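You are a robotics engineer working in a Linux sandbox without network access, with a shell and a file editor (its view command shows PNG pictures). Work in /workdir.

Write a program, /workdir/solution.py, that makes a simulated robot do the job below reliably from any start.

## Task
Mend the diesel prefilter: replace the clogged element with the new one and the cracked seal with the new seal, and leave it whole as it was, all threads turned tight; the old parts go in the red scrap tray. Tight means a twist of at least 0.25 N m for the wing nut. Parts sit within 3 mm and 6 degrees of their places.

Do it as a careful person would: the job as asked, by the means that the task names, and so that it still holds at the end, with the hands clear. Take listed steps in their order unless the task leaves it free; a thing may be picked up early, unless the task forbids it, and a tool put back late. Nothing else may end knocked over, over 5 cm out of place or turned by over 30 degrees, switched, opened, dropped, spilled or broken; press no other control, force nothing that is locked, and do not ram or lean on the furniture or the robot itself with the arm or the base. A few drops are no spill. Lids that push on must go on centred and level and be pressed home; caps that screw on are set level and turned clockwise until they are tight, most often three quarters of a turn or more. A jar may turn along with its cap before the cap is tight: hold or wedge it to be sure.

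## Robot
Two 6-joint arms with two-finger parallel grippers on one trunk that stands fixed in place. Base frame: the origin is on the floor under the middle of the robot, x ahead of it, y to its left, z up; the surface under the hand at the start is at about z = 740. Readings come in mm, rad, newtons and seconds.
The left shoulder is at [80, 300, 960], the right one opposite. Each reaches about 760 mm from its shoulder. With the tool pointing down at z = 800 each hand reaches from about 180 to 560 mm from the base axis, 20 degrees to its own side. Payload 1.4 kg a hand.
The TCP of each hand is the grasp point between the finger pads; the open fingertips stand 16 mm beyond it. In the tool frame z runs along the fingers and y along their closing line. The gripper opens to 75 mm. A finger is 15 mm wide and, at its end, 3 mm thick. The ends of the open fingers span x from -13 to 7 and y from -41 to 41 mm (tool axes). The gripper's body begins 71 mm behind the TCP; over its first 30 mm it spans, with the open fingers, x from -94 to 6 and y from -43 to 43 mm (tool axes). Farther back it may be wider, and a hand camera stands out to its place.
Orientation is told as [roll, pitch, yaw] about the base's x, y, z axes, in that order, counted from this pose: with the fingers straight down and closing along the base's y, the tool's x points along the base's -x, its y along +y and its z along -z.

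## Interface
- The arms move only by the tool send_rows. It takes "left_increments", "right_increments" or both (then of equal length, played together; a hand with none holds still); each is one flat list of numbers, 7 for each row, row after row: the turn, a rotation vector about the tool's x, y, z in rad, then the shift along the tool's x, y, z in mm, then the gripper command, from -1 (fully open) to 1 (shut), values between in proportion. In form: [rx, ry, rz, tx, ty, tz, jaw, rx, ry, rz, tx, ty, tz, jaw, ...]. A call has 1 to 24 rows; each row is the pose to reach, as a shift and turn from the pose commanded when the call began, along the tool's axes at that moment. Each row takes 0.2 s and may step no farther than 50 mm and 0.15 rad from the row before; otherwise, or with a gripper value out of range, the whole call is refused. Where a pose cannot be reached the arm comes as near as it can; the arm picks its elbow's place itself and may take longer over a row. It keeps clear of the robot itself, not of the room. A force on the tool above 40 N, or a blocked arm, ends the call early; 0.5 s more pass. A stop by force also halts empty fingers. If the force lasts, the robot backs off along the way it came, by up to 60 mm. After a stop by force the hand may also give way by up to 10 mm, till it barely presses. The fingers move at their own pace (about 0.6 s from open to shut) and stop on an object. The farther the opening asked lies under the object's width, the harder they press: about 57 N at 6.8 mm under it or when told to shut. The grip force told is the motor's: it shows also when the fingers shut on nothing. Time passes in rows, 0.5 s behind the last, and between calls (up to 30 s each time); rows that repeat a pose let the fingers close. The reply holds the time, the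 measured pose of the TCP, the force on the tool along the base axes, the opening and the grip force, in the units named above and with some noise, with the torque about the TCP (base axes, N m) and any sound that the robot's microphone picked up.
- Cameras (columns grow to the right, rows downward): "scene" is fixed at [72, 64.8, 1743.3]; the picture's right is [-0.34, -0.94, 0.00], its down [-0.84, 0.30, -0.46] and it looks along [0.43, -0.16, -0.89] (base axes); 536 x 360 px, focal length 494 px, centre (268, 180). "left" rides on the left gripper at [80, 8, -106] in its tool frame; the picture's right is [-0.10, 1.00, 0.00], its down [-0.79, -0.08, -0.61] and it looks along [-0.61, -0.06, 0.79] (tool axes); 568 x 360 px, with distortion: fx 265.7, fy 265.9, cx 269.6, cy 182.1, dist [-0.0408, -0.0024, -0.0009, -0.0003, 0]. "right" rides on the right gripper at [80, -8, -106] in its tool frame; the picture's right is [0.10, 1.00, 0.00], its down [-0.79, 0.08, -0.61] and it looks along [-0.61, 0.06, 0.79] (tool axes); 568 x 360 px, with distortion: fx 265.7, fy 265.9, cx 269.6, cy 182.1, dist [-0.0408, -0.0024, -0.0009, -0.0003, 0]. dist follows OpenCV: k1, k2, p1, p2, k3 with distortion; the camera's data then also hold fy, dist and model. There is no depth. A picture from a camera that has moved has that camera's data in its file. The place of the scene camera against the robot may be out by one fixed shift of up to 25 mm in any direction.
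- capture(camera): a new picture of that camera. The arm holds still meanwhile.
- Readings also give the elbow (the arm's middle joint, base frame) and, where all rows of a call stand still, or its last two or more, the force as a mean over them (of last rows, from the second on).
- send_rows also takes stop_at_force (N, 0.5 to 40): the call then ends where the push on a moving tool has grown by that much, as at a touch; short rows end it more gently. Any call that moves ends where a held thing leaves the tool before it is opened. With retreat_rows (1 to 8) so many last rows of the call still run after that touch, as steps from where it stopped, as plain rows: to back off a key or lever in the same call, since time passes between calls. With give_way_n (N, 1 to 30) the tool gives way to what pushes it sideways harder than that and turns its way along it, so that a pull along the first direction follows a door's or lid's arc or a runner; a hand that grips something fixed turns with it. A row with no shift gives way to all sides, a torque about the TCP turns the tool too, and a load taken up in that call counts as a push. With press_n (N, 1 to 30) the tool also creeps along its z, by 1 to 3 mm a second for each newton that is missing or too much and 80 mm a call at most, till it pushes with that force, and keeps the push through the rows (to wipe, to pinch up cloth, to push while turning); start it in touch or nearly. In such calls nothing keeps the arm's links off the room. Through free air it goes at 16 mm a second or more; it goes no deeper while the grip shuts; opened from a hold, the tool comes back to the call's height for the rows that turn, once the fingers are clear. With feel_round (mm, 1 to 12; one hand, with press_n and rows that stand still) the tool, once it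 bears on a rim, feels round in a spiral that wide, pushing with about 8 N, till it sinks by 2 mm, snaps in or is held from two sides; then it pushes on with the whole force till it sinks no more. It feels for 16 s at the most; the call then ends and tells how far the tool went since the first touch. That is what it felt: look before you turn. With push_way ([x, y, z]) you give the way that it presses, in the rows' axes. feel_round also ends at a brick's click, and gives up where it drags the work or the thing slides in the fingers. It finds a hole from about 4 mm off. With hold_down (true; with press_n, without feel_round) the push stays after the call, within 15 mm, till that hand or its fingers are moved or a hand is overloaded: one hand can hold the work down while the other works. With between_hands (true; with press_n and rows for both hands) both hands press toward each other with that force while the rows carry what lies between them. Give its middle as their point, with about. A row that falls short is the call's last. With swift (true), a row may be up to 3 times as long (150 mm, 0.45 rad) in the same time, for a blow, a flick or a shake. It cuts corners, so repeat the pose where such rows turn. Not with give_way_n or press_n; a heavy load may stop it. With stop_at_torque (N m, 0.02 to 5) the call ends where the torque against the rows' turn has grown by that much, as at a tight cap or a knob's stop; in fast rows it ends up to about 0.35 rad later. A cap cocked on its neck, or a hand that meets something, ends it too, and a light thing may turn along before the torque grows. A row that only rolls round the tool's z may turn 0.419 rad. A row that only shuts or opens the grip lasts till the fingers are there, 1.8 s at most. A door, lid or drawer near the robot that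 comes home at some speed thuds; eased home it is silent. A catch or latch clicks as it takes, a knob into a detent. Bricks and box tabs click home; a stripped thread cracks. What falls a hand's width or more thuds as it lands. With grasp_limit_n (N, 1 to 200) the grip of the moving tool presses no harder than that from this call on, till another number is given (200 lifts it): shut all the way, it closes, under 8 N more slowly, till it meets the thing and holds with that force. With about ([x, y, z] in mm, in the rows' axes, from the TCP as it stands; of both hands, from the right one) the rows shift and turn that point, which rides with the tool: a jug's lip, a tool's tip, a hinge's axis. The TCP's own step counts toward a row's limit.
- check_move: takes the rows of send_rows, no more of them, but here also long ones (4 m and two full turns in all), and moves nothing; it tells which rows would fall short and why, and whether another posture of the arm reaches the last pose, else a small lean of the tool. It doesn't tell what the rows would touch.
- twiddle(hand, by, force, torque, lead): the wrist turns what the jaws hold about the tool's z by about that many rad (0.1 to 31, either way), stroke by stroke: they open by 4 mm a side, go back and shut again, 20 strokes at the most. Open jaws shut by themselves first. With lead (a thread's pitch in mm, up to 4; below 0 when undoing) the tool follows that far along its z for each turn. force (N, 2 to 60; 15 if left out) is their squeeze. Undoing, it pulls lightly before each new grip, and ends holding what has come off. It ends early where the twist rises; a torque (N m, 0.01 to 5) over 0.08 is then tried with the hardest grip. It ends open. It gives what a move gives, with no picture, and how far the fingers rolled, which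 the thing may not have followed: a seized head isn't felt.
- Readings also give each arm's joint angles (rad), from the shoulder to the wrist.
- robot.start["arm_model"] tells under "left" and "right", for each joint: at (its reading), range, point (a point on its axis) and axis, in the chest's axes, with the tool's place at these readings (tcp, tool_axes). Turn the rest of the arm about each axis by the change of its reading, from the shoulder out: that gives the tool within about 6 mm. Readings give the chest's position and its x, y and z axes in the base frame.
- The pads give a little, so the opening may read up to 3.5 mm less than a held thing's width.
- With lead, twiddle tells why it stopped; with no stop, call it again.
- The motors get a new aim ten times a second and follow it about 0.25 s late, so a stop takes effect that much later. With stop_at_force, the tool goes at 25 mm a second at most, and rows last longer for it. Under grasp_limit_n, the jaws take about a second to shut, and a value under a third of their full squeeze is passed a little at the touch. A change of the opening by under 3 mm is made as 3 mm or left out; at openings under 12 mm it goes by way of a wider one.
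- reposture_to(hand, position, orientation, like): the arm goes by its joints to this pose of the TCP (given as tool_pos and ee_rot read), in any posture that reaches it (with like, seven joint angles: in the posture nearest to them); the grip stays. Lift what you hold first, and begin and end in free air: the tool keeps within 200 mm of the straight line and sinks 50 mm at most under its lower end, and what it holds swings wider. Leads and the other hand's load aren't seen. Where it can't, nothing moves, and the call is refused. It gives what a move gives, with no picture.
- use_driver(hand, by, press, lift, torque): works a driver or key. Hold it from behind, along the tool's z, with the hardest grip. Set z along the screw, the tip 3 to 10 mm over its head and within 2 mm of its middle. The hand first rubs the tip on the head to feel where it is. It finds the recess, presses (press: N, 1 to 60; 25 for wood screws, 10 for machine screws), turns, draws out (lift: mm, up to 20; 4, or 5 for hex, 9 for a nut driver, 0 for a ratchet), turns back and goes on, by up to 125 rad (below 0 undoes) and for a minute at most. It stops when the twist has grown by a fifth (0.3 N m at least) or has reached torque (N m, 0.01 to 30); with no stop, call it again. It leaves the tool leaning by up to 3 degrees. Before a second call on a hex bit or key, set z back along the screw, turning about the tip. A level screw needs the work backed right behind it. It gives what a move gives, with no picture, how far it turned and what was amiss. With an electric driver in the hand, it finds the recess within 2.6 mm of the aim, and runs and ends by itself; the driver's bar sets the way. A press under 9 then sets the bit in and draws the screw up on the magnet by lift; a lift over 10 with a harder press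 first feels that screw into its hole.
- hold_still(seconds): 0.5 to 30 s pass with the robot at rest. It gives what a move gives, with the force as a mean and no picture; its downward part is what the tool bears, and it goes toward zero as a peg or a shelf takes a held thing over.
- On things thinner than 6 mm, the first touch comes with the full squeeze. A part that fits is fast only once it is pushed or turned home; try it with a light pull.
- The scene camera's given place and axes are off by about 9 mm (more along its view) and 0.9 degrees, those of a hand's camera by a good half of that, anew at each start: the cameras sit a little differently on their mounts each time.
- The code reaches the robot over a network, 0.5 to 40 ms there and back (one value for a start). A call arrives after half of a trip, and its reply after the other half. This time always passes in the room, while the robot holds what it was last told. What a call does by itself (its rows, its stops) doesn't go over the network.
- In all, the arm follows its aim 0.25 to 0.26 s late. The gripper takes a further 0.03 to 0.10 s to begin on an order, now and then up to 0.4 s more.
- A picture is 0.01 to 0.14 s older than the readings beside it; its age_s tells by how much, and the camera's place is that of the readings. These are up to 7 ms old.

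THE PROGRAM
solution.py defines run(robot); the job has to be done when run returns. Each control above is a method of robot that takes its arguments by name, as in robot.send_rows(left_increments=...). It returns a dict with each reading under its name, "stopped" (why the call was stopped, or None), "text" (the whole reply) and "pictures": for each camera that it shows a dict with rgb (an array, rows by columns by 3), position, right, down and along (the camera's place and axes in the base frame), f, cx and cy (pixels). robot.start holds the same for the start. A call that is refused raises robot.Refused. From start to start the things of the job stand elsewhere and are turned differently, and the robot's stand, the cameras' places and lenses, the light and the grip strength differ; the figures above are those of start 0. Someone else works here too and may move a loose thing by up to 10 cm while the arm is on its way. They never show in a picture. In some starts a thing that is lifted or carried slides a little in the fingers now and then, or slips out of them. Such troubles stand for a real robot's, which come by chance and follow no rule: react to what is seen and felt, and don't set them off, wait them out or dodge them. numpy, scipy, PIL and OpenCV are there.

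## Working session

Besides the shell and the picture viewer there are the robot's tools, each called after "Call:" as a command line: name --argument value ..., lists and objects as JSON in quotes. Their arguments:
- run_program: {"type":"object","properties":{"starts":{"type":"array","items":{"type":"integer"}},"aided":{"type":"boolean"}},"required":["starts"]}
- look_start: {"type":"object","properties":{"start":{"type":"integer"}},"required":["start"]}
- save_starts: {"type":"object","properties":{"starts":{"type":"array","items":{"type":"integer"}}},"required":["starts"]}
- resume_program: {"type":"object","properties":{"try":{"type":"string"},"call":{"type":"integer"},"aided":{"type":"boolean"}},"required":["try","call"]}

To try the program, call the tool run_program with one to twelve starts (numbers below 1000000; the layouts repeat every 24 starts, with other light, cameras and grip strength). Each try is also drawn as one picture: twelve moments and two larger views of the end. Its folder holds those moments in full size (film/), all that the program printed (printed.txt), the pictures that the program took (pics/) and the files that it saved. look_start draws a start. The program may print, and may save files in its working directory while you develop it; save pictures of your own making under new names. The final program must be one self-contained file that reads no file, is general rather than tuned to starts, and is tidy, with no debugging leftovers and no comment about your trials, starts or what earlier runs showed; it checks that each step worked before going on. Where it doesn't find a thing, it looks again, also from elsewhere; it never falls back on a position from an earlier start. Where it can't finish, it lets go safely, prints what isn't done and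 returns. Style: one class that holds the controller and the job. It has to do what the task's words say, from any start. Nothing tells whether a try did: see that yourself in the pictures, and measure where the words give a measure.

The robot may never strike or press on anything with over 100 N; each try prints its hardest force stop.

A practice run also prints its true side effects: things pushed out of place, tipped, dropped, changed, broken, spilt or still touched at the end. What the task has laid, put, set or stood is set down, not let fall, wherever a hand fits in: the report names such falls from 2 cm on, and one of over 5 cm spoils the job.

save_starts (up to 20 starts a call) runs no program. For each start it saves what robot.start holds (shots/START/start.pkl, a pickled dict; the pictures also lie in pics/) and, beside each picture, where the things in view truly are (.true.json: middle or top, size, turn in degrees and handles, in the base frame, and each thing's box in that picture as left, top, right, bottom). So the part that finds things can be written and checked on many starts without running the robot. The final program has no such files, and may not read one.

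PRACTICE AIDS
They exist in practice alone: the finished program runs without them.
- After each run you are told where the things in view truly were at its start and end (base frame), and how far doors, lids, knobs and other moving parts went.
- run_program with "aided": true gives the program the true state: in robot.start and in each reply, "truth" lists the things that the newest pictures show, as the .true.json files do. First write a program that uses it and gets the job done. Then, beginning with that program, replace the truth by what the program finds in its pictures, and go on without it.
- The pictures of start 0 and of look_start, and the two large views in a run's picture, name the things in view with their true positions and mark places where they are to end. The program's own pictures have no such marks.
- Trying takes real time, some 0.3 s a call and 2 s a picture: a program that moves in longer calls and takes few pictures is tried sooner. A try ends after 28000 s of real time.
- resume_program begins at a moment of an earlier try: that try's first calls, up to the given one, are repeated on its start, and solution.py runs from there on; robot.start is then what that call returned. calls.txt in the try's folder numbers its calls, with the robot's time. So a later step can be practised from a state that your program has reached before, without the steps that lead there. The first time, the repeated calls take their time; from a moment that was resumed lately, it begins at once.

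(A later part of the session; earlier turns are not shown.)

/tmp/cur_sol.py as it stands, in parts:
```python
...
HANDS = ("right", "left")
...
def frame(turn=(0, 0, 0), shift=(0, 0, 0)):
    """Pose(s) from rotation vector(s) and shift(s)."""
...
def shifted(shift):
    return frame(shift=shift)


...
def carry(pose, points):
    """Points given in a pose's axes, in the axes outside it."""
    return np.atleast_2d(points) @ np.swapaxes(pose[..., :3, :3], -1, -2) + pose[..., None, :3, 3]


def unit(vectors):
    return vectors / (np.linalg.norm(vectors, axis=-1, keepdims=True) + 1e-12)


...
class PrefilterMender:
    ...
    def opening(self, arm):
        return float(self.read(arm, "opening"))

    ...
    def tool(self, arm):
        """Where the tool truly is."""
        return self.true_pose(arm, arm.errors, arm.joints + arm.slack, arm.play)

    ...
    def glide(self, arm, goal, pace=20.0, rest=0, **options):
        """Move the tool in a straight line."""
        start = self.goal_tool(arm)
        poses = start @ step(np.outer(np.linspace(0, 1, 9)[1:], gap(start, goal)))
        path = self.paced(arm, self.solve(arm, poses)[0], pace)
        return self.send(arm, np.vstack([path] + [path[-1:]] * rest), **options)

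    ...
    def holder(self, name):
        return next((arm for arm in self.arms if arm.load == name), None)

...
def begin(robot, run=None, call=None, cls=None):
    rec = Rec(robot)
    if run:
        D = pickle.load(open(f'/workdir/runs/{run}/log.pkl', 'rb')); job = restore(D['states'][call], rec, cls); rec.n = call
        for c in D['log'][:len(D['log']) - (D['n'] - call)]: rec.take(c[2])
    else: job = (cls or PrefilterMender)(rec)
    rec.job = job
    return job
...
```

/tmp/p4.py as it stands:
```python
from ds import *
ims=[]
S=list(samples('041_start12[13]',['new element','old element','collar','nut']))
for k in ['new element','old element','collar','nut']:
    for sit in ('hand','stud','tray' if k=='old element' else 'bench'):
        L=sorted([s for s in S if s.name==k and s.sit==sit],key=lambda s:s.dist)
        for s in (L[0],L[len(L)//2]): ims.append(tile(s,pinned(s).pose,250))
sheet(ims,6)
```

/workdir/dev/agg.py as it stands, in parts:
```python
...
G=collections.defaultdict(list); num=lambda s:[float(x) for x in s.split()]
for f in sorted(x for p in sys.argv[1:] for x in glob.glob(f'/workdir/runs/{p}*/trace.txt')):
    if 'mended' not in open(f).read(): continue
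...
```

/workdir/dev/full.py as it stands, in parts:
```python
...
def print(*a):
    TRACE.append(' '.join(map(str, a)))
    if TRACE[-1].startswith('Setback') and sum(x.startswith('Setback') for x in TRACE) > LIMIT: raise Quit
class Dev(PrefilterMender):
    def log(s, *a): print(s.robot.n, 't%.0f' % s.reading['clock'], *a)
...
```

```bash
cd /workdir && cat dev/x2.py dev/p4.py dev/full.py dev/mk; sed -n 1,268p src/30_class.py
```

```text
def wall_grips(gape, off):
    wall = shifted([-SEAL_RADIUS, 0, 3]); grips = []
    for heading in (np.pi / 2, -np.pi / 2):
        for tilt, cost in ((0, 0), (-0.3, 1), (0.25, 2), (-0.5, 3)):
            grips.append(Grip(wall @ turned(Y, -0.65) @ tool_pose([-off, 0, 0], heading, tilt) @ shifted([1, 0, -11]), gape, 7.5, 25, cost))
    return grips
GATES['old seal'] = GATES['new seal']
class X2(Dev):
    def mend(s):
        for st in [(s.survey,), (s.take_off_nut,), (s.transfer, 'bowl', 'bench'), (s.transfer, 'collar', 'bench'), (s.transfer, 'old element', 'tray'), (s.unseat_old_seal,)]: s.persist(*st)
        out = []; n = 'old seal'
        try:
            for i in range(9):
                v = 'BCA'[i % 3]; GRIPS[n] = wall_grips(*{'A': (17, 0), 'B': (20, 1.8), 'C': (23, 3.3)}[v]); s.setbacks = 0
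                plan = next(filter(None, (s.plan(n, w, *st) for w, st in s.destinations(n, s.middle(n), 'tray', False))), None)
                t0 = s.robot.truth['cracked seal']
                try: s.pick(n, plan); t = s.robot.truth['cracked seal']; out.append(f"{v}{t0['centre'][2]-740:.0f}:{t0['tilt']}>{t['tilt']}/{s.opening(plan.arm)}")
                except Setback as e: out.append(f"{v}{t0['centre'][2]-740:.0f}:{t0['tilt']}>" + str(e)[-26:-14])
                GRIPS[n] = by_the_wall()
                if i == 8: break
                s.persist(s.transfer, n, 'stud')
                arm, way = s.clasp_seal(n, 1); s.glide(arm, shifted(22 * Z) @ way[0], 12); s.settle(arm, shifted(14.5 * Z) @ way[0], 0.8, 7 * Z, 1.5); s.unclasp(arm, way); s.locate(n)
        finally: _print(*out); TRACE.append(' '.join(out))
Dev = X2
# old seal picks on the stud
from lg import *
rows=[]
for d in sorted(sum([glob.glob(f'/workdir/runs/{p}') for p in sys.argv[1:]],[])):
    R=Run(d.split('/')[-1]); fc=np.r_[R.truth(R.n0)['filter bowl']['centre'][:2],740]
    for n in range(R.n0+1,R.D['n']):
        name,k,o=R.call(n)
        if k.get('grasp_limit_n')!=25: continue
        S=R.D['states'][n]; a=[a for a in S['arms'] if a.load=='old seal']
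        if not a: continue
        j=R.job(n); a=j.holder('old seal'); T=j.tool(a); tip=carry(T,11*Z)[0]-j.things['head'][:3,3]; out=unit(tip*(1,1,0))
        t=[R.truth(m)['cracked seal'] for m in (n-1,n,n+1)]
        if t[0]['tilt']>11 or np.hypot(*tip[:2])>40: continue
        e=R.job(n-1).things['old seal']
        rows.append((t[1]['foot_top_z'][0]-740,f"{d[-12:-9]}_{d[-3:]}/{n} {a.name[0]} dir {np.degrees(bearing(out)):4.0f} rel {np.degrees(wrap(bearing(out)-j.outward(a))):4.0f} out {(t[1]['centre']-fc)@out:4.1f} ft {np.subtract(t[0]['foot_top_z'],740)}{np.subtract(t[1]['foot_top_z'],740)} tilt {[x['tilt'] for x in t]} {'SLIP' if R.call(n+1)[2]['stopped'] else ''}"))
for r in sorted(rows): print(r[1])

TN={'new seal':'new seal','new element':'new element','collar':'element collar','bowl':'filter bowl','nut':'wing nut','old element':'clogged element','old seal':'cracked seal','rest':'seal rest','tray':'red scrap tray','leaflet':'leaflet'}
HT={'new seal':6,'old seal':6,'new element':60,'old element':60,'collar':19,'bowl':92,'nut':23,'rest':12,'tray':30,'leaflet':265}
TRACE = []; _print = print
class Quit(BaseException): pass
def print(*a):
    TRACE.append(' '.join(map(str, a)))
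    if TRACE[-1].startswith('Setback') and sum(x.startswith('Setback') for x in TRACE) > LIMIT: raise Quit
class Dev(PrefilterMender):
    def log(s, *a): print(s.robot.n, 't%.0f' % s.reading['clock'], *a)
    def err(s, name, pose):
        H = s.things['head']; p = carry(np.linalg.inv(H) @ pose, HT[name] / 2 * Z)[0]; out = f'at {p.round(1)} lean {np.degrees(lean(pose)):.0f}'
        t = s.robot.truth.get(TN[name]); fresh = any(x['name'] == TN[name] for x in s.robot.log[-1][2].get('truth') or [])
        if 'filter bowl' in s.robot.truth and not hasattr(s, 'fc'): s.fc = np.r_[s.robot.truth['filter bowl']['centre'][:2], BENCH]
        if t and fresh and hasattr(s, 'fc'):
            out += f" err {(p - (np.r_[t['centre'][:2], sum(t['foot_top_z']) / 2] - s.fc)).round(1)} tilt {t['tilt']}"
            if name == 'nut': out += ' yawerr %.0f' % np.degrees(wrap(gap(H, pose)[5] - np.radians(t['yaw'] + 90), np.pi))
        return out
    def recognise(s, *a, **k): f = super().recognise(*a, **k); s.__dict__.setdefault('_f', []).append(f); s._f = s._f[-12:]; return f
    def q(s, pose):
        f = min(s._f, key=lambda f: np.abs(f.pose - pose).max()) if pose is not None else s.best(s._f); s._f = []
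        return f'[{f.likeness:.2f} {f.share:.2f} {f.count}]'
    def measure(s, v, n): s._f = []; ok = super().measure(v, n); s.log('measure', n, ok, s.q(s.things[n] if ok else None), s.err(n, s.things[n])); return s.cheat(n, ok)
    def measure_on_stud(s, v, n): s._f = []; ok = super().measure_on_stud(v, n); s.log('onstud', n, ok, s.q(s.things[n] if ok else None), s.err(n, s.things.get(n, s.seat(n)))); return s.cheat(n, ok)
    def cheat(s, n, ok):
        t = s.robot.truth.get(TN[n])
        if not CHEAT or not t or t['tilt'] > 2: return ok
        P = s.things['head'] @ frame(Z * np.radians(t['yaw'] + 90), np.r_[t['centre'][:2], sum(t['foot_top_z']) / 2 - HT[n] / 2] - s.fc)
        if not ok or (n in RINGS and s.on_stud(n)): s.things[n] = P
        return True
    def spot(s, v, n): ok = super().spot(v, n); s.log('spot', n, ok, s.err(n, s.things[n]) if ok else ''); return ok
    def check_load(s, arm, v):
        h = arm.hold; s._f = []; r = super().check_load(arm, v); P = s.view_tool(v) @ arm.hold; d = gap(h, arm.hold)
        s.log('load', arm.load, s.q(P), 'change %.1f %.0f' % (np.linalg.norm(d[:3]), np.degrees(np.linalg.norm(d[3:]))), 'open', s.opening(arm), s.err(arm.load, P)); return r
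    def sight_head(s, v, *a):
        b = s.view_tool(v); ok = super().sight_head(v, *a); d = np.linalg.norm((s.view_tool(v) - b)[:3, 3])
        if not ok or d > 1.5: s.log('head', v.arm.name, ok, 'shift %.1f' % d)
        return ok
    def settle(s, arm, goal, *a, **k):
        n = s.robot.n; ok = super().settle(arm, goal, *a, **k)
        if not ok: s.log('settle FAILED', (s.tool(arm) - goal)[:3, 3])
        return ok
    def pick(s, n, plan):
        s.log('PICK', n, plan.arm.name, 'grip', [g.tool.tobytes() for g in GRIPS[n]].index(plan.grip.tool.tobytes()), 'cost %.1f' % plan.cost); super().pick(n, plan); s.log('picked', s.opening(plan.arm))
    def let_go(s, arm, place, *a): s.log('let go', arm.load, 'off', (s.tool(arm) @ arm.hold - place)[:3, 3].round(1), 'F', s.read(arm, 'force')); super().let_go(arm, place, *a)
    def send(s, arm, *a, **k):
        n = len(s.robot.log)
        try: return super().send(arm, *a, **k)
        finally:
            for _, _, o in s.robot.log[n:]:
                x = [x[:150] for x in o['text'].split('\n') if 'heard' in x or 'out of reach' in x]
                if x or o['stopped']: s.log('!!', (o['stopped'] or '')[:80], *x, '@', '/'.join(f.name for f in traceback.extract_stack()[-4:-1]))
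    def persist(s, action, *a):
        s.log('== STEP', action.__name__, *a); s.stage = getattr(s, 'stage', -1) + 1
        return s.stage < getattr(s, 'skip', 0) or super().persist(action, *a)
def finish(job):
    open('trace.txt', 'w').write('\n'.join(TRACE) + '\n'); job.robot.save()
    _print('t=%.0f' % job.reading['clock'], ' | '.join(x[:70] for x in TRACE if x.startswith(('Setback', 'Not done', 'The filter', 'Traceback')))[:400])
def run(robot):
    job = begin(robot, *RESUME, cls=Dev)
    if RESUME: job.skip, job.stage = job.stage, -1
    try: job.mend()
    except Quit: pass
    except Exception: print(traceback.format_exc())
    finally: finish(job)
RESUME = (); LIMIT = 8; CHEAT = False
#!/bin/bash
cd /workdir; cat src/[1-8]*.py dev/rec.py $(for f in "$@"; do echo dev/$f; done) > solution.py; python3 -m py_compile solution.py

# ---------------------------------------------------------------- the arms' errors
# What is estimated for each arm, as slices of one vector, and how well it is known beforehand.

OFFSETS, SAG, PLAY, MOUNT, STAND = (slice(6 * i, 6 * i + 6) for i in range(5))
USUAL_ERRORS = np.zeros(30)
USUAL_ERRORS[PLAY] = np.array([-0.18, -0.02, 0, 0, -0.09, -0.03]) * DEGREE
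ERROR_SIZES = np.r_[
    np.full(6, 2.2 * DEGREE),
    np.array([0.01, 0.8, 0.8, 0.8, 0.8, 0.01]) * DEGREE,
    np.array([0.1, 0.05, 0.05, 0.05, 0.08, 0.08]) * DEGREE,
    3.5, 3.5, 7, np.full(3, 0.35 * DEGREE),
    20, 20, 15, 1.2 * DEGREE, 1.2 * DEGREE, 3 * DEGREE]
JOINT_SLACK = np.array([0.06, 0.04, 0.04, 0.06, 0.06, 0.06]) * DEGREE
STIFFNESS = np.array([80, 75, 75, 10, 10, 10]) * 1e3
LAG = np.array([3, 6.5, 5, 4.7, 5, 4]) * 1e-3
DRIFT = np.repeat([3, 0.02], 3)
LONGEST_ROW = np.array([49, 0.147])


class PrefilterMender:
    """The controller of both arms, what they see, and the job itself."""

    def __init__(self, robot):
        self.robot = robot
        self.reading = robot.start
        self.arms = [self.build_arm(name) for name in HANDS]
        self.things, self.surveys, self.last_seen, self.setbacks = {}, [], None, 0
        self.random = np.random.default_rng(0)

    # ------------------------------------------------------------ kinematics

    def build_arm(self, name):
        """An arm's link lengths, joint ranges and state, from the model in the first reading."""
        model, used = self.reading["arm_model"][name], [0, 1, 3, 4, 5, 6]
        chest = np.array(self.reading["chest position"])
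        points, axes = np.array(model["point"])[used] + chest, np.array(model["axis"])[used]
        tool = frame(Rotation.from_matrix(np.transpose(model["tool_axes"])).as_rotvec(),
                     model["tcp"] + chest)
        shoulder = np.r_[points[0, :2], points[1, 2]]
        wrist = points[5] + axes[5] * ((points[4] - points[5]) @ axes[5])
        arm = SimpleNamespace(
            name=name, side=np.sign(shoulder[1]), shoulder=shoulder,
            links=np.linalg.norm(np.diff([shoulder, *points[1:4], wrist], axis=0), axis=1),
            wrist=carry(np.linalg.inv(tool), wrist)[0], limits=None,
            errors=USUAL_ERRORS.copy(), doubt=np.diag(ERROR_SIZES ** 2),
            sightings=[], finger_sightings=[], play=np.zeros(6), slack=np.zeros(6), trimmed=np.zeros(6),
            gain=np.ones(3, np.float32), width=OPEN, at_home=False, load=None, grip=None, hold=None)
        joints = self.inverse(arm, tool)[0]
        own_axes = gap(tool, self.forward(arm, joints + 0.1 * np.eye(6)))[:, 3:] @ tool[:3, :3].T
        sense = np.sign((own_axes * axes).sum(1))
        room = np.array(model["range"])[used].T - np.array(model["at"])[used]
        arm.limits = np.sort(joints + sense * room, axis=0)
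        arm.aim = self.read_pose(arm)
        arm.joints = arm.goal = self.inverse(arm, arm.aim)[0]
        picture = self.reading["pictures"][name]
        axes = np.c_[picture["right"], picture["down"], picture["along"]]
        camera = frame(Rotation.from_matrix(axes).as_rotvec(), picture["position"])
        arm.mount = np.linalg.inv(arm.aim) @ camera
        return arm

    def read(self, arm, what):
        return np.array(self.reading[f"{arm.name}_{what}"], float)

    def opening(self, arm):
        return float(self.read(arm, "opening"))

    def read_pose(self, arm):
        turn = Rotation.from_euler("xyz", self.read(arm, "ee_rot")).as_rotvec()
        return frame(turn, self.read(arm, "tool_pos")) @ turned(Y, np.pi)

    @staticmethod
    def forward(arm, joints):
        """The tool's pose at these joint angles, for a faultless arm."""
        pitches = np.cumsum(joints[..., 1:4], -1)
        out = arm.links[0] + np.sin(pitches) @ arm.links[1:]
        up = np.cos(pitches) @ arm.links[1:]
        return (frame(np.multiply.outer(joints[..., 0], Z), arm.shoulder)
                @ frame(np.multiply.outer(pitches[..., 2], Y), np.stack([out, 0 * out, up], -1))
                @ turned(X, joints[..., 4]) @ turned(Z, joints[..., 5]) @ shifted(-arm.wrist))

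    @staticmethod
    def inverse(arm, pose):
        """Joint angles for a pose, and the angle left to the nearest limit (negative: no reach)."""
        wrist = carry(pose, arm.wrist)[..., 0, :] - arm.shoulder
        swing = bearing(wrist)
        local = turned(Z, -swing) @ pose
        pitch = np.arctan2(local[..., 0, 2], local[..., 2, 2]) % (2 * np.pi)
        inset, upper, fore, hand = arm.links
        out = np.hypot(wrist[..., 0], wrist[..., 1]) - inset - hand * np.sin(pitch)
        up = wrist[..., 2] - hand * np.cos(pitch)
        stretch = (out ** 2 + up ** 2 - upper ** 2 - fore ** 2) / (2 * upper * fore)
        elbow = np.arccos(np.clip(stretch, -1, 1))
        lift = np.arctan2(out, up) - np.arctan2(fore * np.sin(elbow), upper + fore * np.cos(elbow))
        joints = np.stack([swing, lift, elbow, pitch - lift - elbow,
                           -np.arcsin(np.clip(local[..., 1, 2], -1, 1)),
                           np.arctan2(local[..., 1, 0], local[..., 1, 1])], -1)
        if arm.limits is None:
            return joints, None
        room = np.minimum(joints - arm.limits[0], arm.limits[1] - joints).min(-1)
        return joints, np.minimum(room, elbow - 0.3)

    @staticmethod
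    def joint_errors(errors, joints, play):
        """How far the joints truly stand from their readings: offset, sag and play."""
        upper, fore, hand = np.moveaxis(np.sin(np.cumsum(joints[..., 1:4], -1)), -1, 0)
        weight = np.stack([0 * hand, 0.55 * upper + 0.4 * fore + 0.1 * hand, fore + 0.3 * hand,
                           hand, np.sin(joints[..., 4]), 0 * hand], -1)
        return errors[OFFSETS] + errors[SAG] * weight + errors[PLAY] * play

    @staticmethod
    def stand(arm, errors):
        return shifted(arm.shoulder) @ step(errors[STAND]) @ shifted(-arm.shoulder)

    def true_pose(self, arm, errors, joints, play):
        true_joints = joints + self.joint_errors(errors, joints, play)
        return self.stand(arm, errors) @ self.forward(arm, true_joints)

    def tool(self, arm):
        """Where the tool truly is."""
        return self.true_pose(arm, arm.errors, arm.joints + arm.slack, arm.play)

    def solve(self, arm, pose):
        """The joint readings at which the tool truly has this pose, and the room to the limits."""
        true_joints, room = self.inverse(arm, np.linalg.inv(self.stand(arm, arm.errors)) @ pose)
        joints = true_joints
        for _ in range(2):
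            joints = true_joints - self.joint_errors(arm.errors, joints, arm.play)
        joints = joints - arm.slack
        spare = np.minimum(joints - arm.limits[0], arm.limits[1] - joints).min(-1)
        return joints, np.minimum(np.minimum(spare, joints[..., 2] - 0.3), room)

    # ------------------------------------------------------------ moving

    def note(self, reply):
        """Take in a reply's readings."""
        self.reading = reply
        for arm in self.arms:
            joints = self.inverse(arm, self.read_pose(arm))[0]
            self.track(arm, joints)

    @staticmethod
    def track(arm, joints):
        """Follow on which side each joint's play is taken up."""
        moved = joints - arm.joints
        arm.play = np.clip(arm.play + moved / 0.004, -1, 1)
        arm.slack = arm.slack * np.exp(-np.abs(moved).max() / 0.5)
        arm.joints = joints

    def send(self, arm, path, widths=None, **options):
        """Play a path of joint angles, one row each. Returns why it was stopped, or None.

        Each joint's aim runs ahead by as much as friction makes the joint trail it.
        """
        path = np.atleast_2d(path)
        widths = np.broadcast_to(arm.width if widths is None else widths, len(path))
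        ahead, aims = np.zeros(6), []
        for before, joints in zip(np.vstack([arm.goal, path]), path):
            ahead = np.clip(ahead + (joints - before) / 0.003, -1, 1)
            aims.append(joints + LAG * ahead)
        poses = self.forward(arm, np.array(aims))
        if np.allclose(path, arm.goal, atol=1e-7):
            poses[:] = arm.aim
        lead = gap(arm.aim, poses[0])
        extra = int((np.linalg.norm(lead.reshape(2, 3), axis=1) / LONGEST_ROW).max()
                    / (3 if "swift" in options else 1))
        poses = np.r_[arm.aim @ step(np.outer(np.linspace(0, 1, extra + 2)[1:], lead)), poses[1:]]
        path, widths = (np.r_[values[[0] * extra], values] for values in (path, widths))
        for first in range(0, len(poses), 24):
            part = slice(first, first + 24)
            rows = gap(arm.aim, poses[part])
            rows = np.c_[rows[:, 3:], rows[:, :3], np.clip(1 - 2 * widths[part] / OPEN, -1, 1)]
            self.reading = self.robot.send_rows(
                **{f"{arm.name}_increments": rows.round(7).ravel().tolist()}, **options)
            arm.aim, arm.goal, arm.width = poses[part][-1], path[part][-1], widths[part][-1]
            stopped = self.reading["stopped"]
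            if "out of reach" in self.reading["text"]:
                stopped = stopped or "out of reach"
            if stopped:
                self.take_over(arm, self.reading)
            else:
                if np.abs(path[part] - arm.joints).max() > 0.05:
                    miss = self.inverse(arm, self.read_pose(arm))[0] - arm.goal
                    for joints in path[part]:
                        self.track(arm, joints + miss)
                self.note(self.reading)
            if arm.load and ("left the tool" in (stopped or "") or self.opening(arm) < 2.5):
                name, arm.load, self.last_seen = arm.load, None, (self.tool(arm) @ arm.hold)[:3, 3]
                raise Setback(f"the {name} has slipped out of the fingers")
            if stopped:
                return stopped
        return None

    def take_over(self, arm, reply):
        """Go on from where a stopped call has left the arm."""
        self.note(reply)
        arm.aim, arm.goal, arm.trimmed = self.read_pose(arm), arm.joints, np.zeros(6)

    def trim(self, arm):
        """Put most of what the hand is off its path down to drift, as far as drift can go."""
        miss = gap(self.forward(arm, arm.goal), self.read_pose(arm))
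        size = np.linalg.norm(miss / DRIFT)
        total = arm.trimmed + miss * size ** 2 / (1 + size ** 2)
        self.retrim(arm, total / max(1, np.linalg.norm(total / DRIFT) / 2.3))

    @staticmethod
    def retrim(arm, total):
        arm.aim, arm.trimmed, arm.goal = arm.aim @ step(total - arm.trimmed), total, arm.joints

    def goal_tool(self, arm):
        """Where the tool would truly be if it followed its path exactly."""
        return self.true_pose(arm, arm.errors, arm.goal + arm.slack, arm.play)

    def paced(self, arm, corners, pace, turn=0.115):
        """Rows along a path of joint angles, none longer than the pace."""
        corners = np.vstack([arm.goal, corners])
        fine = np.vstack([corners[:1]] + [np.linspace(a, b, 13)[1:]
                                          for a, b in zip(corners, corners[1:])])
        poses = self.forward(arm, fine)
        steps = np.linalg.norm(gap(poses[:-1], poses[1:]).reshape(-1, 2, 3), axis=2)
        return self.rows_by_time(fine, (steps / (pace, turn)).max(1))

    @staticmethod
    def rows_by_time(path, durations):
        time = np.r_[0, np.cumsum(durations + 1e-9)]
        moments = np.linspace(0, time[-1], int(np.ceil(time[-1])) + 1)[1:]
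        return np.transpose([np.interp(moments, time, column) for column in path.T])

    def glide(self, arm, goal, pace=20.0, rest=0, **options):
        """Move the tool in a straight line."""
        start = self.goal_tool(arm)
        poses = start @ step(np.outer(np.linspace(0, 1, 9)[1:], gap(start, goal)))
        path = self.paced(arm, self.solve(arm, poses)[0], pace)
        return self.send(arm, np.vstack([path] + [path[-1:]] * rest), **options)

    def settle(self, arm, goal, aside, point=(0, 0, 0), height=3.5, tries=6):
        """Nudge the arm until a point on the tool is no farther aside of its goal than this.

        The last millimetres are made with the wrist, whose friction counts least.
        """
        for attempt in range(tries + 1):
            self.trim(arm)
            tool = self.tool(arm)
            miss = (carry(goal, point) - carry(tool, point))[0]
            near = abs(miss[2]) < height and np.linalg.norm(gap(tool, goal)[3:]) < 0.025
            if near and np.hypot(*miss[:2]) < aside:
                return True
            if attempt == tries:
                return False
            joints = self.solve(arm, goal)[0]
            if near and np.hypot(*miss[:2]) < 3.5:
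                bends = 0.01 * np.eye(6)[3:5]
                bent = self.true_pose(arm, arm.errors, arm.joints + arm.slack + bends, arm.play)
                ways = carry(bent, point)[:, 0] - carry(tool, point)
                joints = arm.joints + np.linalg.solve(ways[:, :2].T, miss[:2]) @ bends
            self.send(arm, self.paced(arm, joints, 20))

    def bearing_down(self, arm, pose, force):
        """The joints' aim at which the soft arm, held at this pose, pushes straight down."""
        joints = self.solve(arm, pose)[0]
        rise = (self.forward(arm, joints + 1e-4 * np.eye(6)) - self.forward(arm, joints))[:, 2, 3]
        return joints - force * rise / 1e-4 / STIFFNESS

    def jaws(self, arm, width, rows=2, **options):
        """Open or shut the fingers where the hand stands. Returns the opening reached."""
        self.send(arm, np.tile(arm.goal, (rows, 1)), width, **options)
        return self.opening(arm)
```

```bash
cd /workdir && cat dev/x1.py; ls runs | tail -32 | tr '\n' ' '; for d in runs/05[5-8]*; do echo == $d; head -c 1500 $d/printed.txt; done; grep -n -i -A12 "def filter_head\|\"head\":" src/25_parts.py | head -60
```

```text
def run(robot):
    c = robot.start['clock']
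    run, call = [(r, n) for r, n in (('054_start216', 234), ('053_start192', 225), ('053_start195', 231), ('052_start193', 223)) if abs(pickle.load(open(f'/workdir/runs/{r}/log.pkl', 'rb'))['states'][n]['reading']['clock'] - c) < .3][0]
    job = begin(robot, run, call)
    arm = job.holder('old seal'); held = job.tool(arm); H = job.things['head']
    inward = unit(((held @ arm.hold) - held)[:3, 3] * (1, 1, 0))
    for up, far, pace in ((10, 9, 10), (35, 9, 10), (115, 0, 14)):
        st = job.glide(arm, shifted(up * Z + far * inward) @ held, pace)
        t = [x for x in job.reading.get('truth') or [] if x['name'] == 'cracked seal']
        print(up, (job.tool(arm) - H)[:3, 3].round(1), job.opening(arm), job.read(arm, 'finger_force'), job.read(arm, 'force'), t and (t[0]['centre'], t[0]['tilt'], t[0]['yaw']), st)
        if st: break
053_start200 053_start201 053_start202 053_start203 053_start204 053_start205 053_start206 054_start207 054_start208 054_start209 054_start210 054_start211 054_start212 054_start213 054_start214 054_start215 054_start216 054_start217 054_start218 055_start216 056_start216 057_start216 058_start195 059_start193 060_start189 060_start192 060_start193 060_start195 060_start203 060_start206 060_start215 060_start216 == runs/055_start216
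5 [-20.8  24.4  75.8] 7.8 29.6 [ 1.  -0.1 -1.9] ([500.0, -151.0, 801.0], 9, -89.0) None
10 [-20.8  25.5  77.5] 7.8 29.9 [-2.1  0.3 -4.5] ([500.0, -150.0, 802.0], 10, -89.0) None
15 [-20.4  25.3  79. ] 7.8 30.4 [ 4.1 -4.6 -3.9] ([500.0, -150.0, 803.0], 12, -90.0) None
20 [-19.8  24.9  82.8] 7.4 29.2 [-2.2  1.1 -3. ] ([500.0, -151.0, 805.0], 17, -90.0) None
25 [-15.3  18.8  99.7] 6.2 22.2 [ 2.3 -3.  -2.6] ([503.0, -155.0, 813.0], 39, -95.0) None
30 [-14.4  17.6 102.2] 5.9 25.0 [ 5.3 -5.2 -3.3] ([503.0, -156.0, 814.0], 42, -96.0) None
35 [-14.2  17.3 103.1] 5.9 24.4 [ 3.7 -3.9 -6.2] ([503.0, -156.0, 814.0], 42, -96.0) None
40 [-14.   17.2 103.5] 5.9 24.9 [ 3.8 -5.7 -5.9] ([503.0, -156.0, 814.0], 42, -97.0) None
45 [-13.5  17.6 104.8] 5.9 24.2 [ 10.9 -10.2  -7.5] ([503.0, -156.0, 814.0], 42, -97.0) None
Traceback (most recent call last):
  File "solution.py", line 2126, in run
    st = job.glide(arm, shifted(up * Z) @ held, 14)
  File "solution.py", line 791, in glide
    return self.send(arm, np.vstack([path] + [path[-1:]] * rest), **options)
           ~~~~~~~~~^^^^^^^^^^^^^^^^^^^^^^^^^^^^^^^^^^^^^^^^^^^^^^^^^^^^^^^^
  File "solution.py", line 746, in send
    raise Setback(f"the {name} has slipped out of the fingers")
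<run_path>.Setback: the old seal has slipped o== runs/056_start216
5 [-20.5  24.7  75.6] 7.8 29.6 [-10.3   8.7   1.2] ([501.0, -151.0, 802.0], 9, -89.0) None
10 [-20.4  24.3  76.9] 7.8 29.7 [-4.7  3.5 -1.5] ([501.0, -151.0, 802.0], 10, -90.0) None
15 [-19.9  24.   80.5] 7.8 30.1 [ 1.1 -0.1 -1.2] ([500.0, -150.0, 803.0], 13, -90.0) None
20 [-20.2  23.9  81.3] 7.8 29.9 [-1.8  1.6 -3.3] ([500.0, -151.0, 803.0], 14, -90.0) None
30 [-16.2  20.5  92.2] 7.4 29.4 [ 0.1  0.1 -2. ] ([504.0, -154.0, 814.0], 16, -90.0) None
50 [-13.9  18.2 123.3] 7.4 29.8 [ 2.3 -1.2 -1.2] ([507.0, -157.0, 847.0], 15, -90.0) None
80 [-15.9  19.1 152.2] 7.4 29.6 [-6.8  6.6 -2.4] ([505.0, -155.0, 876.0], 15, -90.0) None
== runs/057_start216
10 [-20.3  23.6  75.9] 7.8 29.6 [-6.7  6.9 -0.5] ([501.0, -151.0, 801.0], 11, -90.0) None
35 [-19.8  23.9  82.4] 7.8 29.2 [ 1.8 -1.7 -7.2] ([500.0, -151.0, 803.0], 16, -90.0) None
Traceback (most recent call last):
  File "solution.py", line 2129, in run
    st = job.glide(arm, shifted(up * Z + far * inward) @ held, pace)
  File "solution.py", line 791, in glide
    return self.send(arm, np.vstack([path] + [path[-1:]] * rest), **options)
           ~~~~~~~~~^^^^^^^^^^^^^^^^^^^^^^^^^^^^^^^^^^^^^^^^^^^^^^^^^^^^^^^^
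  File "solution.py", line 746, in send
    raise Setback(f"the {name} has slipped out of the fingers")
<run_path>.Setback: the old seal has slipped out of the fingers
== runs/058_start195
10 [-7.9 28.4 77.4] 8.1 20.8 [-2.8  3.9 -1. ] ([401.0, -102.0, 802.0], 13, -90.0) None
Traceback (most recent call last):
  File "solution.py", line 2129, in run
    st = job.glide(arm, shifted(up * Z + far * inward) @ held, pace)
  File "solution.py", line 791, in glide
    return self.send(arm, np.vstack([path] + [path[-1:]] * rest), **options)
           ~~~~~~~~~^^^^^^^^^^^^^^^^^^^^^^^^^^^^^^^^^^^^^^^^^^^^^^^^^^^^^^^^
  File "solution.py", line 746, in send
    raise Setback(f"the {name} has slipped out of the fingers")
<run_path>.Setback: the old seal has slipped out of the fingers
176:    "head": Shape(
177-        head_edges,
178-        [patch(grid([-2, 2], [-68, -63], [23]), BLUE, 2, unit(0.6 * Z - Y)),
179-         patch(grid([-2, 2], [63, 68], [23]), RED, 2, unit(0.6 * Z + Y)),
180-         patch(grid([-42], [-42, 42], [9]), WHITE, 0.5),
181-         patch(grid([-44, -30, 22, 44], [-69, -50, 50, 69], [8]), GREY, 3),
182-         patch(grid([-58, 58], [-66, -40, 40, 66], [4]), WOOD, 1.5),
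183-         patch(grid([-42, -25, 25, 42], [-83, 83], [4]), WOOD, 1.5)],
184-        GREY, (0, 0, 4), symmetry=2 * np.pi, stride=9, hollow=15, boxes=[box((-50, -75, 0), (50, 75, 9))],
185-        cylinders=[(0, 0, 33.6, 8, 34), (0, 0, 27, 34, 50), (0, 0, 25.5, 50, 57.5),
186-                   (0, 0, 22, 50, SPIGOT_TOP), (0, 0, 5.5, SPIGOT_TOP, 135), (0, 0, 4, 135, STUD_TOP)]
187-        + [(0, y, 9.5, 12, 30) for y in (-66, -54, -41, 41, 54, 66)]),
188-    "nut": Shape(
```

```bash
cd /workdir/dev && python3 p4.py '059_*' '060_*' 2>&1 | awk '{print}' | cut -c1-110 | grep SLIP | head -50; cat rec.py | head -60
```

```text
# ---- development only
import pickle, time, copy, traceback, os
np.set_printoptions(precision=2, suppress=True, linewidth=170)
import copyreg; copyreg.pickle(Grip, lambda g: (SimpleNamespace, (), dict(vars(g))))
class Rec:
    def __init__(s, robot):
        s.r = robot; s.start = robot.start; s.Refused = robot.Refused; s.log = [('start', {}, robot.start)]; s.n = 0; s.truth = {}; s.job = None; s.states = {}
        s.take(robot.start)
    def take(s, o):
        for t in o.get('truth') or []: s.truth[t['name']] = t
    def __getattr__(s, name):
        def f(**k):
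            if s.job is not None: s.states[s.n] = snapshot(s.job)
            o = getattr(s.r, name)(**k); s.n += 1; s.log.append((name, k, o)); s.take(o); return o
        return f
    def save(s):
        s.states[s.n] = snapshot(s.job)
        pickle.dump(dict(log=s.log, states=s.states, n=s.n), open('log.pkl', 'wb'))
def snapshot(job):
    d = {k: copy.copy(v) for k, v in vars(job).items() if k not in ('robot', 'reading', 'arms', 'random')}
    d['arms'] = [SimpleNamespace(**{k: copy.copy(v) if isinstance(v, (list, dict)) else v for k, v in vars(a).items()}) for a in job.arms]
    d.pop('_f', 0)
    d['reading'] = job.reading; d['random'] = copy.deepcopy(job.random)
    return d
def restore(state, robot, cls=None):
    job = object.__new__(cls or PrefilterMender); vars(job).update(copy.deepcopy(state)); job.robot = robot
    for v in getattr(job, 'surveys', []): v.arm = job.arms[HANDS.index(v.arm.name)]
    return job
def begin(robot, run=None, call=None, cls=None):
    rec = Rec(robot)
    if run:
        D = pickle.load(open(f'/workdir/runs/{run}/log.pkl', 'rb')); job = restore(D['states'][call], rec, cls); rec.n = call
        for c in D['log'][:len(D['log']) - (D['n'] - call)]: rec.take(c[2])
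    else: job = (cls or PrefilterMender)(rec)
    rec.job = job
    return job
def show(job, arm, tag=''):
    l = job.reading; h = arm.name; T = job.tool(arm); rel = T[:3, 3] - (job.things['head'][:3, 3] if 'head' in job.things else 0)
    extra = [x for x in l['text'].split('\n') if not x.startswith(('left_', 'right_', 'chest', 'left joints', 'right joints', 'clock', 'stopped', 'stops so'))]
    lag = job.goal_tool(arm)[:3, 3] - T[:3, 3]
    print(job.robot.n, tag, f"t={l['clock']}", 'rel', rel.round(1), 'lag', lag.round(1), 'hd %.0f' % np.degrees(wrap(bearing(T[:3, 1]) - np.pi / 2)), 'F', l[h + '_force'], 'Tz', l[h + '_wrist_torque'][2], 'open', l[h + '_opening'], l[h + '_finger_force'], (l['stopped'] or '')[:110], extra or '')
def tr(job, *names):
    for n in names:
        t = job.robot.truth.get(n)
        if t: print('     ', n, t['centre'], 'yaw', t['yaw'], 'tilt', t['tilt'], t['foot_top_z'], t['size'])
```

```bash
cd /workdir/dev && python3 p4.py '060_*' 2>&1 | cut -c1-110 | grep SLIP; cat > x1.py <<'E'
def run(robot):
    def same(r, n):
        s = pickle.load(open(f'/workdir/runs/{r}/log.pkl', 'rb'))['states'][n]['reading']
        return abs(s['clock'] - robot.start['clock']) + sum(np.abs(np.subtract(s[h + '_tool_pos'], robot.start[h + '_tool_pos'])).sum() for h in HANDS)
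    run, call = min(POINTS, key=lambda p: same(*p))
    job = begin(robot, run, call)
    arm = job.holder('old seal'); held = job.tool(arm); H = job.things['head']
    inward = unit(((held @ arm.hold) - held)[:3, 3] * (1, 1, 0)); tip = carry(held, 11 * Z)[0]
    for up, far, turn, pace in STEPS:
        goal = frame(turn * np.cross(inward, Z), tip + up * Z + far * inward) @ shifted(-tip) @ held
        try: st = job.glide(arm, goal, pace)
        except Setback: print('SLIP'); break
        t = [x for x in job.reading.get('truth') or [] if x['name'] == 'cracked seal']; d = carry(job.tool(arm), 11 * Z)[0] - tip
        print(up, far, turn, '| up %.1f in %.1f' % (d[2], d @ inward), job.opening(arm), t and (np.subtract(t[0]['foot_top_z'], 740), t[0]['tilt']), st or '')
        if st: break
POINTS = (('054_start216', 234), ('053_start192', 225), ('053_start195', 231), ('052_start193', 223))
STEPS = ((0, 0, 0, 10), (0, 0, 0.2, 10), (10, 5, 0.2, 10), (20, 12, 0.2, 10), (40, 10, 0.1, 10), (115, 0, 0, 14))
E
./mk x1.py
```

```text
060_189/471 r dir -130 rel -163 out -0.6 ft [56. 68.][51. 71.] tilt [6, 11, 39] SLIP
060_189/409 r dir -106 rel -139 out -1.2 ft [56. 68.][53. 70.] tilt [6, 11, 34] SLIP
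060_193/260 r dir -170 rel  157 out -0.8 ft [54. 69.][53. 71.] tilt [6, 9, 39] SLIP
060_193/314 r dir -147 rel -180 out -1.7 ft [56. 69.][53. 71.] tilt [6, 9, 35] SLIP
060_203/313 r dir -155 rel -173 out -0.9 ft [55. 69.][53. 70.] tilt [6, 9, 39] SLIP
060_206/304 l dir  156 rel -170 out -1.7 ft [55. 69.][53. 70.] tilt [6, 11, 31] SLIP
060_215/552 r dir  175 rel  145 out -1.0 ft [55. 69.][53. 69.] tilt [6, 9, 38] SLIP
060_189/559 r dir -125 rel -158 out -0.6 ft [57. 67.][54. 70.] tilt [4, 9, 39] SLIP
060_192/593 r dir -176 rel  168 out  0.0 ft [54. 70.][54. 69.] tilt [7, 8, 11] SLIP
060_203/432 r dir -161 rel -179 out -0.6 ft [56. 69.][54. 71.] tilt [5, 8, 39] SLIP
060_189/308 r dir -130 rel -163 out -0.6 ft [58. 68.][56. 69.] tilt [3, 5, 33] SLIP
060_192/238 l dir  140 rel -174 out -1.4 ft [58. 65.][56. 67.] tilt [1, 4, 21] SLIP
060_203/382 l dir  125 rel  169 out -0.8 ft [56. 71.][56. 69.] tilt [7, 6, 32] SLIP
060_215/346 r dir  171 rel  141 out  0.0 ft [56. 69.][56. 68.] tilt [5, 6, 32] SLIP
060_195/224 l dir  114 rel  164 out -1.3 ft [59. 66.][57. 68.] tilt [1, 3, 22] SLIP
060_192/297 l dir  130 rel  176 out -0.8 ft [58. 68.][58. 69.] tilt [3, 4, 39] SLIP
060_206/459 l dir  167 rel -160 out -1.0 ft [60. 69.][58. 70.] tilt [2, 5, 39] SLIP
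```

Call:
resume_program --try "054_start216" --call 234 --aided true

```text
start 216: the program ran to its end; ended at 405 s after 6 calls; force stops 0; side effects: pf seal old is still touched; picture: runs/061_start216/film.png
truly, at the start (base frame, mm): new seal middle [472.0, -271.0, 755.0], turned -96.0 degrees; new element middle [381.0, -235.0, 770.0], turned 101.0 degrees; element collar middle [500.0, -150.0, 872.0], turned -90.0 degrees; filter bowl middle [500.0, -150.0, 842.0], turned -90.0 degrees; wing nut middle [500.0, -150.0, 899.0], turned -90.0 degrees; clogged element middle [500.0, -150.0, 833.0], turned -90.0 degrees; cracked seal middle [500.0, -150.0, 793.0], turned -90.0 degrees; scrap top [500.0, 120.0, 744.0], turned -90.0 degrees; seal rest middle [472.0, -271.0, 746.0], turned -96.0 degrees; red scrap tray middle [500.0, 120.0, 755.0], turned -90.0 degrees; leaflet middle [735.0, -116.0, 873.0], turned -79.0 degrees
truly, at the end (base frame, mm): new seal middle [472.0, -271.0, 755.0], turned -96.0 degrees; new element middle [381.0, -235.0, 770.0], turned 101.0 degrees; element collar middle [426.0, -344.0, 749.0], turned -90.0 degrees; filter bowl middle [296.0, -4.0, 786.0], turned 89.0 degrees; wing nut middle [337.0, -139.0, 752.0], turned -120.0 degrees; clogged element middle [483.0, 71.0, 774.0], turned 58.0 degrees; cracked seal middle [500.0, -153.0, 918.0], turned -90.0 degrees; scrap top [500.0, 120.0, 744.0], turned -90.0 degrees; seal rest middle [472.0, -271.0, 746.0], turned -96.0 degrees; leaflet middle [735.0, -116.0, 873.0], turned -79.0 degrees; red scrap tray middle [500.0, 120.0, 755.0], turned -90.0 degrees
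0 0 0 | up 0.6 in -0.2 7.8 (array([53., 69.]), 9) 
0 0 0.2 | up -0.7 in -1.0 7.8 (array([59., 69.]), 4) 
10 5 0.2 | up 4.7 in 2.0 7.8 (array([65., 75.]), 4) 
20 12 0.2 | up 16.8 in 10.1 7.8 (array([77., 87.]), 4) 
40 10 0.1 | up 38.2 in 9.2 7.8 (array([ 96., 107.]), 5) 
115 0 0 | up 116.6 in 1.8 7.8 (array([169., 187.]), 10)
```

Call:
resume_program --try "053_start195" --call 231 --aided true

```text
start 195: the program ran to its end; ended at 395 s after 6 calls; force stops 0; side effects: pf seal old is still touched; picture: runs/062_start195/film.png
truly, at the start (base frame, mm): new seal middle [270.0, -262.0, 755.0], turned -112.0 degrees; new element middle [286.0, -176.0, 770.0], turned 70.0 degrees; element collar middle [400.0, -100.0, 872.0], turned -90.0 degrees; filter bowl middle [400.0, -100.0, 842.0], turned -90.0 degrees; wing nut middle [400.0, -100.0, 899.0], turned -90.0 degrees; clogged element middle [400.0, -100.0, 833.0], turned -90.0 degrees; cracked seal middle [400.0, -100.0, 793.0], turned -90.0 degrees; scrap top [400.0, 170.0, 744.0], turned -90.0 degrees; red scrap tray middle [400.0, 170.0, 755.0], turned -90.0 degrees; seal rest middle [270.0, -262.0, 746.0], turned -112.0 degrees; leaflet middle [652.0, -167.0, 873.0], turned -74.0 degrees
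truly, at the end (base frame, mm): new seal middle [270.0, -262.0, 755.0], turned -112.0 degrees; new element middle [286.0, -176.0, 770.0], turned 70.0 degrees; element collar middle [476.0, -287.0, 749.0], turned -85.0 degrees; filter bowl middle [384.0, -416.0, 786.0], turned -130.0 degrees; wing nut middle [388.0, -280.0, 752.0], turned -24.0 degrees; clogged element middle [383.0, 127.0, 774.0], turned -70.0 degrees; cracked seal middle [399.0, -101.0, 914.0], turned -92.0 degrees; seal rest middle [270.0, -262.0, 746.0], turned -112.0 degrees; leaflet middle [652.0, -167.0, 873.0], turned -74.0 degrees; red scrap tray middle [400.0, 170.0, 755.0], turned -90.0 degrees
0 0 0 | up -0.1 in -0.4 8.1 (array([50., 72.]), 11) 
0 0 0.2 | up -1.0 in -1.6 8.1 (array([57., 69.]), 6) 
10 5 0.2 | up 0.5 in -1.8 7.8 (array([56., 71.]), 7) 
20 12 0.2 | up 2.1 in -1.3 7.8 (array([55., 72.]), 8) 
40 10 0.1 | up 38.2 in 8.0 7.8 (array([ 90., 110.]), 10) 
115 0 0 | up 114.4 in -0.5 7.8 (array([160., 187.]), 15)
```

```bash
cd /workdir/dev && sed -i 's/^STEPS = .*/STEPS = ((0, 0, 0.35, 10), (25, 10, 0.35, 10), (115, 0, 0, 14))/' x1.py && ./mk x1.py; cat ed.py; cat lg.py; grep -n "Setback" ../runs/060_*/trace.txt | sed 's/..\/runs\/060_start//; s/\/trace.txt//' | awk -F: '{printf "%s:%s %s\n",$1,$2,substr($4,1,40)}' | grep -v slipped
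```

```text
def sub(p,*pairs):
    import glob; p=glob.glob(f'/workdir/src/{p}_*')[0] if isinstance(p,int) else p
    s=open(p).read()
    for a,b in zip(pairs[::2],pairs[1::2]):
        assert s.count(a)==1,(p,a,s.count(a)); s=s.replace(a,b)
    open(p,'w').write(s)
def cut(p,a,b,new):
    import glob; p=glob.glob(f'/workdir/src/{p}_*')[0] if isinstance(p,int) else p
    s=open(p).read(); i=s.index(a); j=s.index(b,i+1) if b else len(s); open(p,'w').write(s[:i]+new+s[j:])
import sys,pickle,glob; sys.path.insert(0,'/workdir/dev')
src=''.join(open(f).read() for f in sorted(glob.glob('/workdir/src/[1-8]*.py')))+open('/workdir/dev/rec.py').read()
import os; open(f'/tmp/cs{os.getpid()}','w').write(src); os.replace(f'/tmp/cs{os.getpid()}','/tmp/cur_sol.py'); sys.path.insert(0,'/tmp')
from cur_sol import *
from mont import mont
class Run:
    def __init__(s,name):
        s.D=pickle.load(open(glob.glob(f'/workdir/runs/{name}*/log.pkl')[0],'rb')); s.n0=s.D['n']-len(s.D['log'])+1
    def call(s,n): return s.D['log'][n-s.n0]
    def job(s,n): return restore({k:v for k,v in s.D['states'][n].items() if k!='surveys'}|{'reading':{k:v for k,v in s.D['states'][n]['reading'].items() if k!='pictures'}},None)
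    def caps(s): return [n for n in range(s.n0+1,s.D['n']+1) if s.call(n)[0]=='capture']
    def truth(s,n):
        t={}
        for m in range(s.n0,n+1):
            for x in s.call(m)[2].get('truth') or []: t[x['name']]=x
        return t
    def view(s,n,after=True):
        j=s.job(n if after else n-1); name,k,o=s.call(n); j.robot=SimpleNamespace(capture=lambda **k:o)
        return j,j.look(j.arms[HANDS.index(k['camera'])])
def up(v,s): return cv2.resize(np.clip(np.asarray(v.lens['rgb'],np.float32)*v.arm.gain,0,255).astype(np.uint8),None,fx=s,fy=s,interpolation=cv2.INTER_CUBIC)
def px(j,v,P): return j.project(v,carry(np.linalg.inv(j.camera(v)),P))
def dots(im,uv,s,col=(0,255,0),r=1):
    for u in np.atleast_2d(uv):
        if np.all(np.abs(u)<2000): cv2.circle(im,tuple(np.round(((u+.5)*s-.5)*16).astype(int).tolist()),int(r*16),col,-1,cv2.LINE_AA,4)
def crop(im,c,s,w,h=None,tag=None):
    h=h or w; c=np.ravel(c)
    M=np.float32([[1,0,-round(c[0]*s-w/2)],[0,1,-round(c[1]*s-h/2)]]); im=np.ascontiguousarray(cv2.warpAffine(im,M,(w,h))[::-1,::-1])
    if tag is not None: cv2.putText(im,str(tag),(3,13),0,.45,(0,0,0),3); cv2.putText(im,str(tag),(3,13),0,.45,(255,255,0),1)
    return im
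def sheet(ims,cols=4): mont(ims,'/tmp/m.png',cols,rot=False)
def ray(j,v,uv):
    p=v.lens; K=np.array([[p['f'],0,p['cx']-.5],[0,p['fy'],p['cy']-.5],[0,0,1]])
    n=cv2.undistortPoints(np.asarray(uv,float).reshape(-1,1,2),K,np.array(p['dist'],float)).reshape(-1,2); C=j.camera(v)
    return C[:3,3],np.c_[n,np.ones(len(n))]@C[:3,:3].T
def rectify(j,v,origin,ex,ey,w,h,s):
    g=grid(np.arange(h*s),np.arange(w*s)); P=np.asarray(origin,float)+np.outer(g[:,1]/s,ex)+np.outer(g[:,0]/s,ey)
    return cv2.remap(up(v,1),np.float32(px(j,v,P)).reshape(int(h*s),int(w*s),2),None,cv2.INTER_CUBIC)
TN={'new seal':'new seal','new element':'new element','collar':'element collar','bowl':'filter bowl','nut':'wing nut','old element':'clogged element','old seal':'cracked seal','rest':'seal rest','tray':'red scrap tray','leaflet':'leaflet'}
HT={'new seal':6,'old seal':6,'new element':60,'old element':60,'collar':19,'bowl':92,'nut':23,'rest':12,'tray':30,'leaflet':265}
def tpose(j,t,name,fc=None):
    t=t[TN[name]]; H=j.things['head']; c=np.round(H[:2,3]/50)*50 if fc is None else np.array(fc[:2])
    return H@frame(Z*np.radians(t['yaw']+90),[*(t['centre'][:2]-c),sum(t['foot_top_z'])/2-BENCH-HT[name]/2])
189:72  something is in the hand's way
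189:75  something is in the hand's way
189:78  something is in the hand's way
189:81  something is in the hand's way
189:98  something is in the hand's way
192:70  no hand can get at the old seal
193:74  something is in the hand's way
193:77  something is in the hand's way
193:80  something is in the hand's way
193:83  something is in the hand's way
193:86  something is in the hand's way
195:81  the old seal is nowhere to be seen
195:96  the old seal is nowhere to be seen
195:111  the old seal is nowhere to be seen
195:126  the old seal is nowhere to be seen
195:141  the old seal is nowhere to be seen
195:156  the old seal is nowhere to be seen
195:171  the old seal is nowhere to be seen
203:72  no hand can get at the old seal
203:74  no hand can get at the old seal
203:76  no hand can get at the old seal
203:78  no hand can get at the old seal
203:80  no hand can get at the old seal
203:109  no hand can get at the old seal
203:111  no hand can get at the old seal
203:113  no hand can get at the old seal
203:115  no hand can get at the old seal
206:101  something is in the hand's way
216:14  a hand's camera does not find the filte
216:74  the old seal cannot be put down as it i
216:75  the old seal cannot be put down as it i
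216:76  the old seal cannot be put down as it i
216:77  the old seal cannot be put down as it i
216:78  the old seal cannot be put down as it i
216:79  the old seal cannot be put down as it i
216:80  the old seal cannot be put down as it i
216:81  the old seal cannot be put down as it i
```

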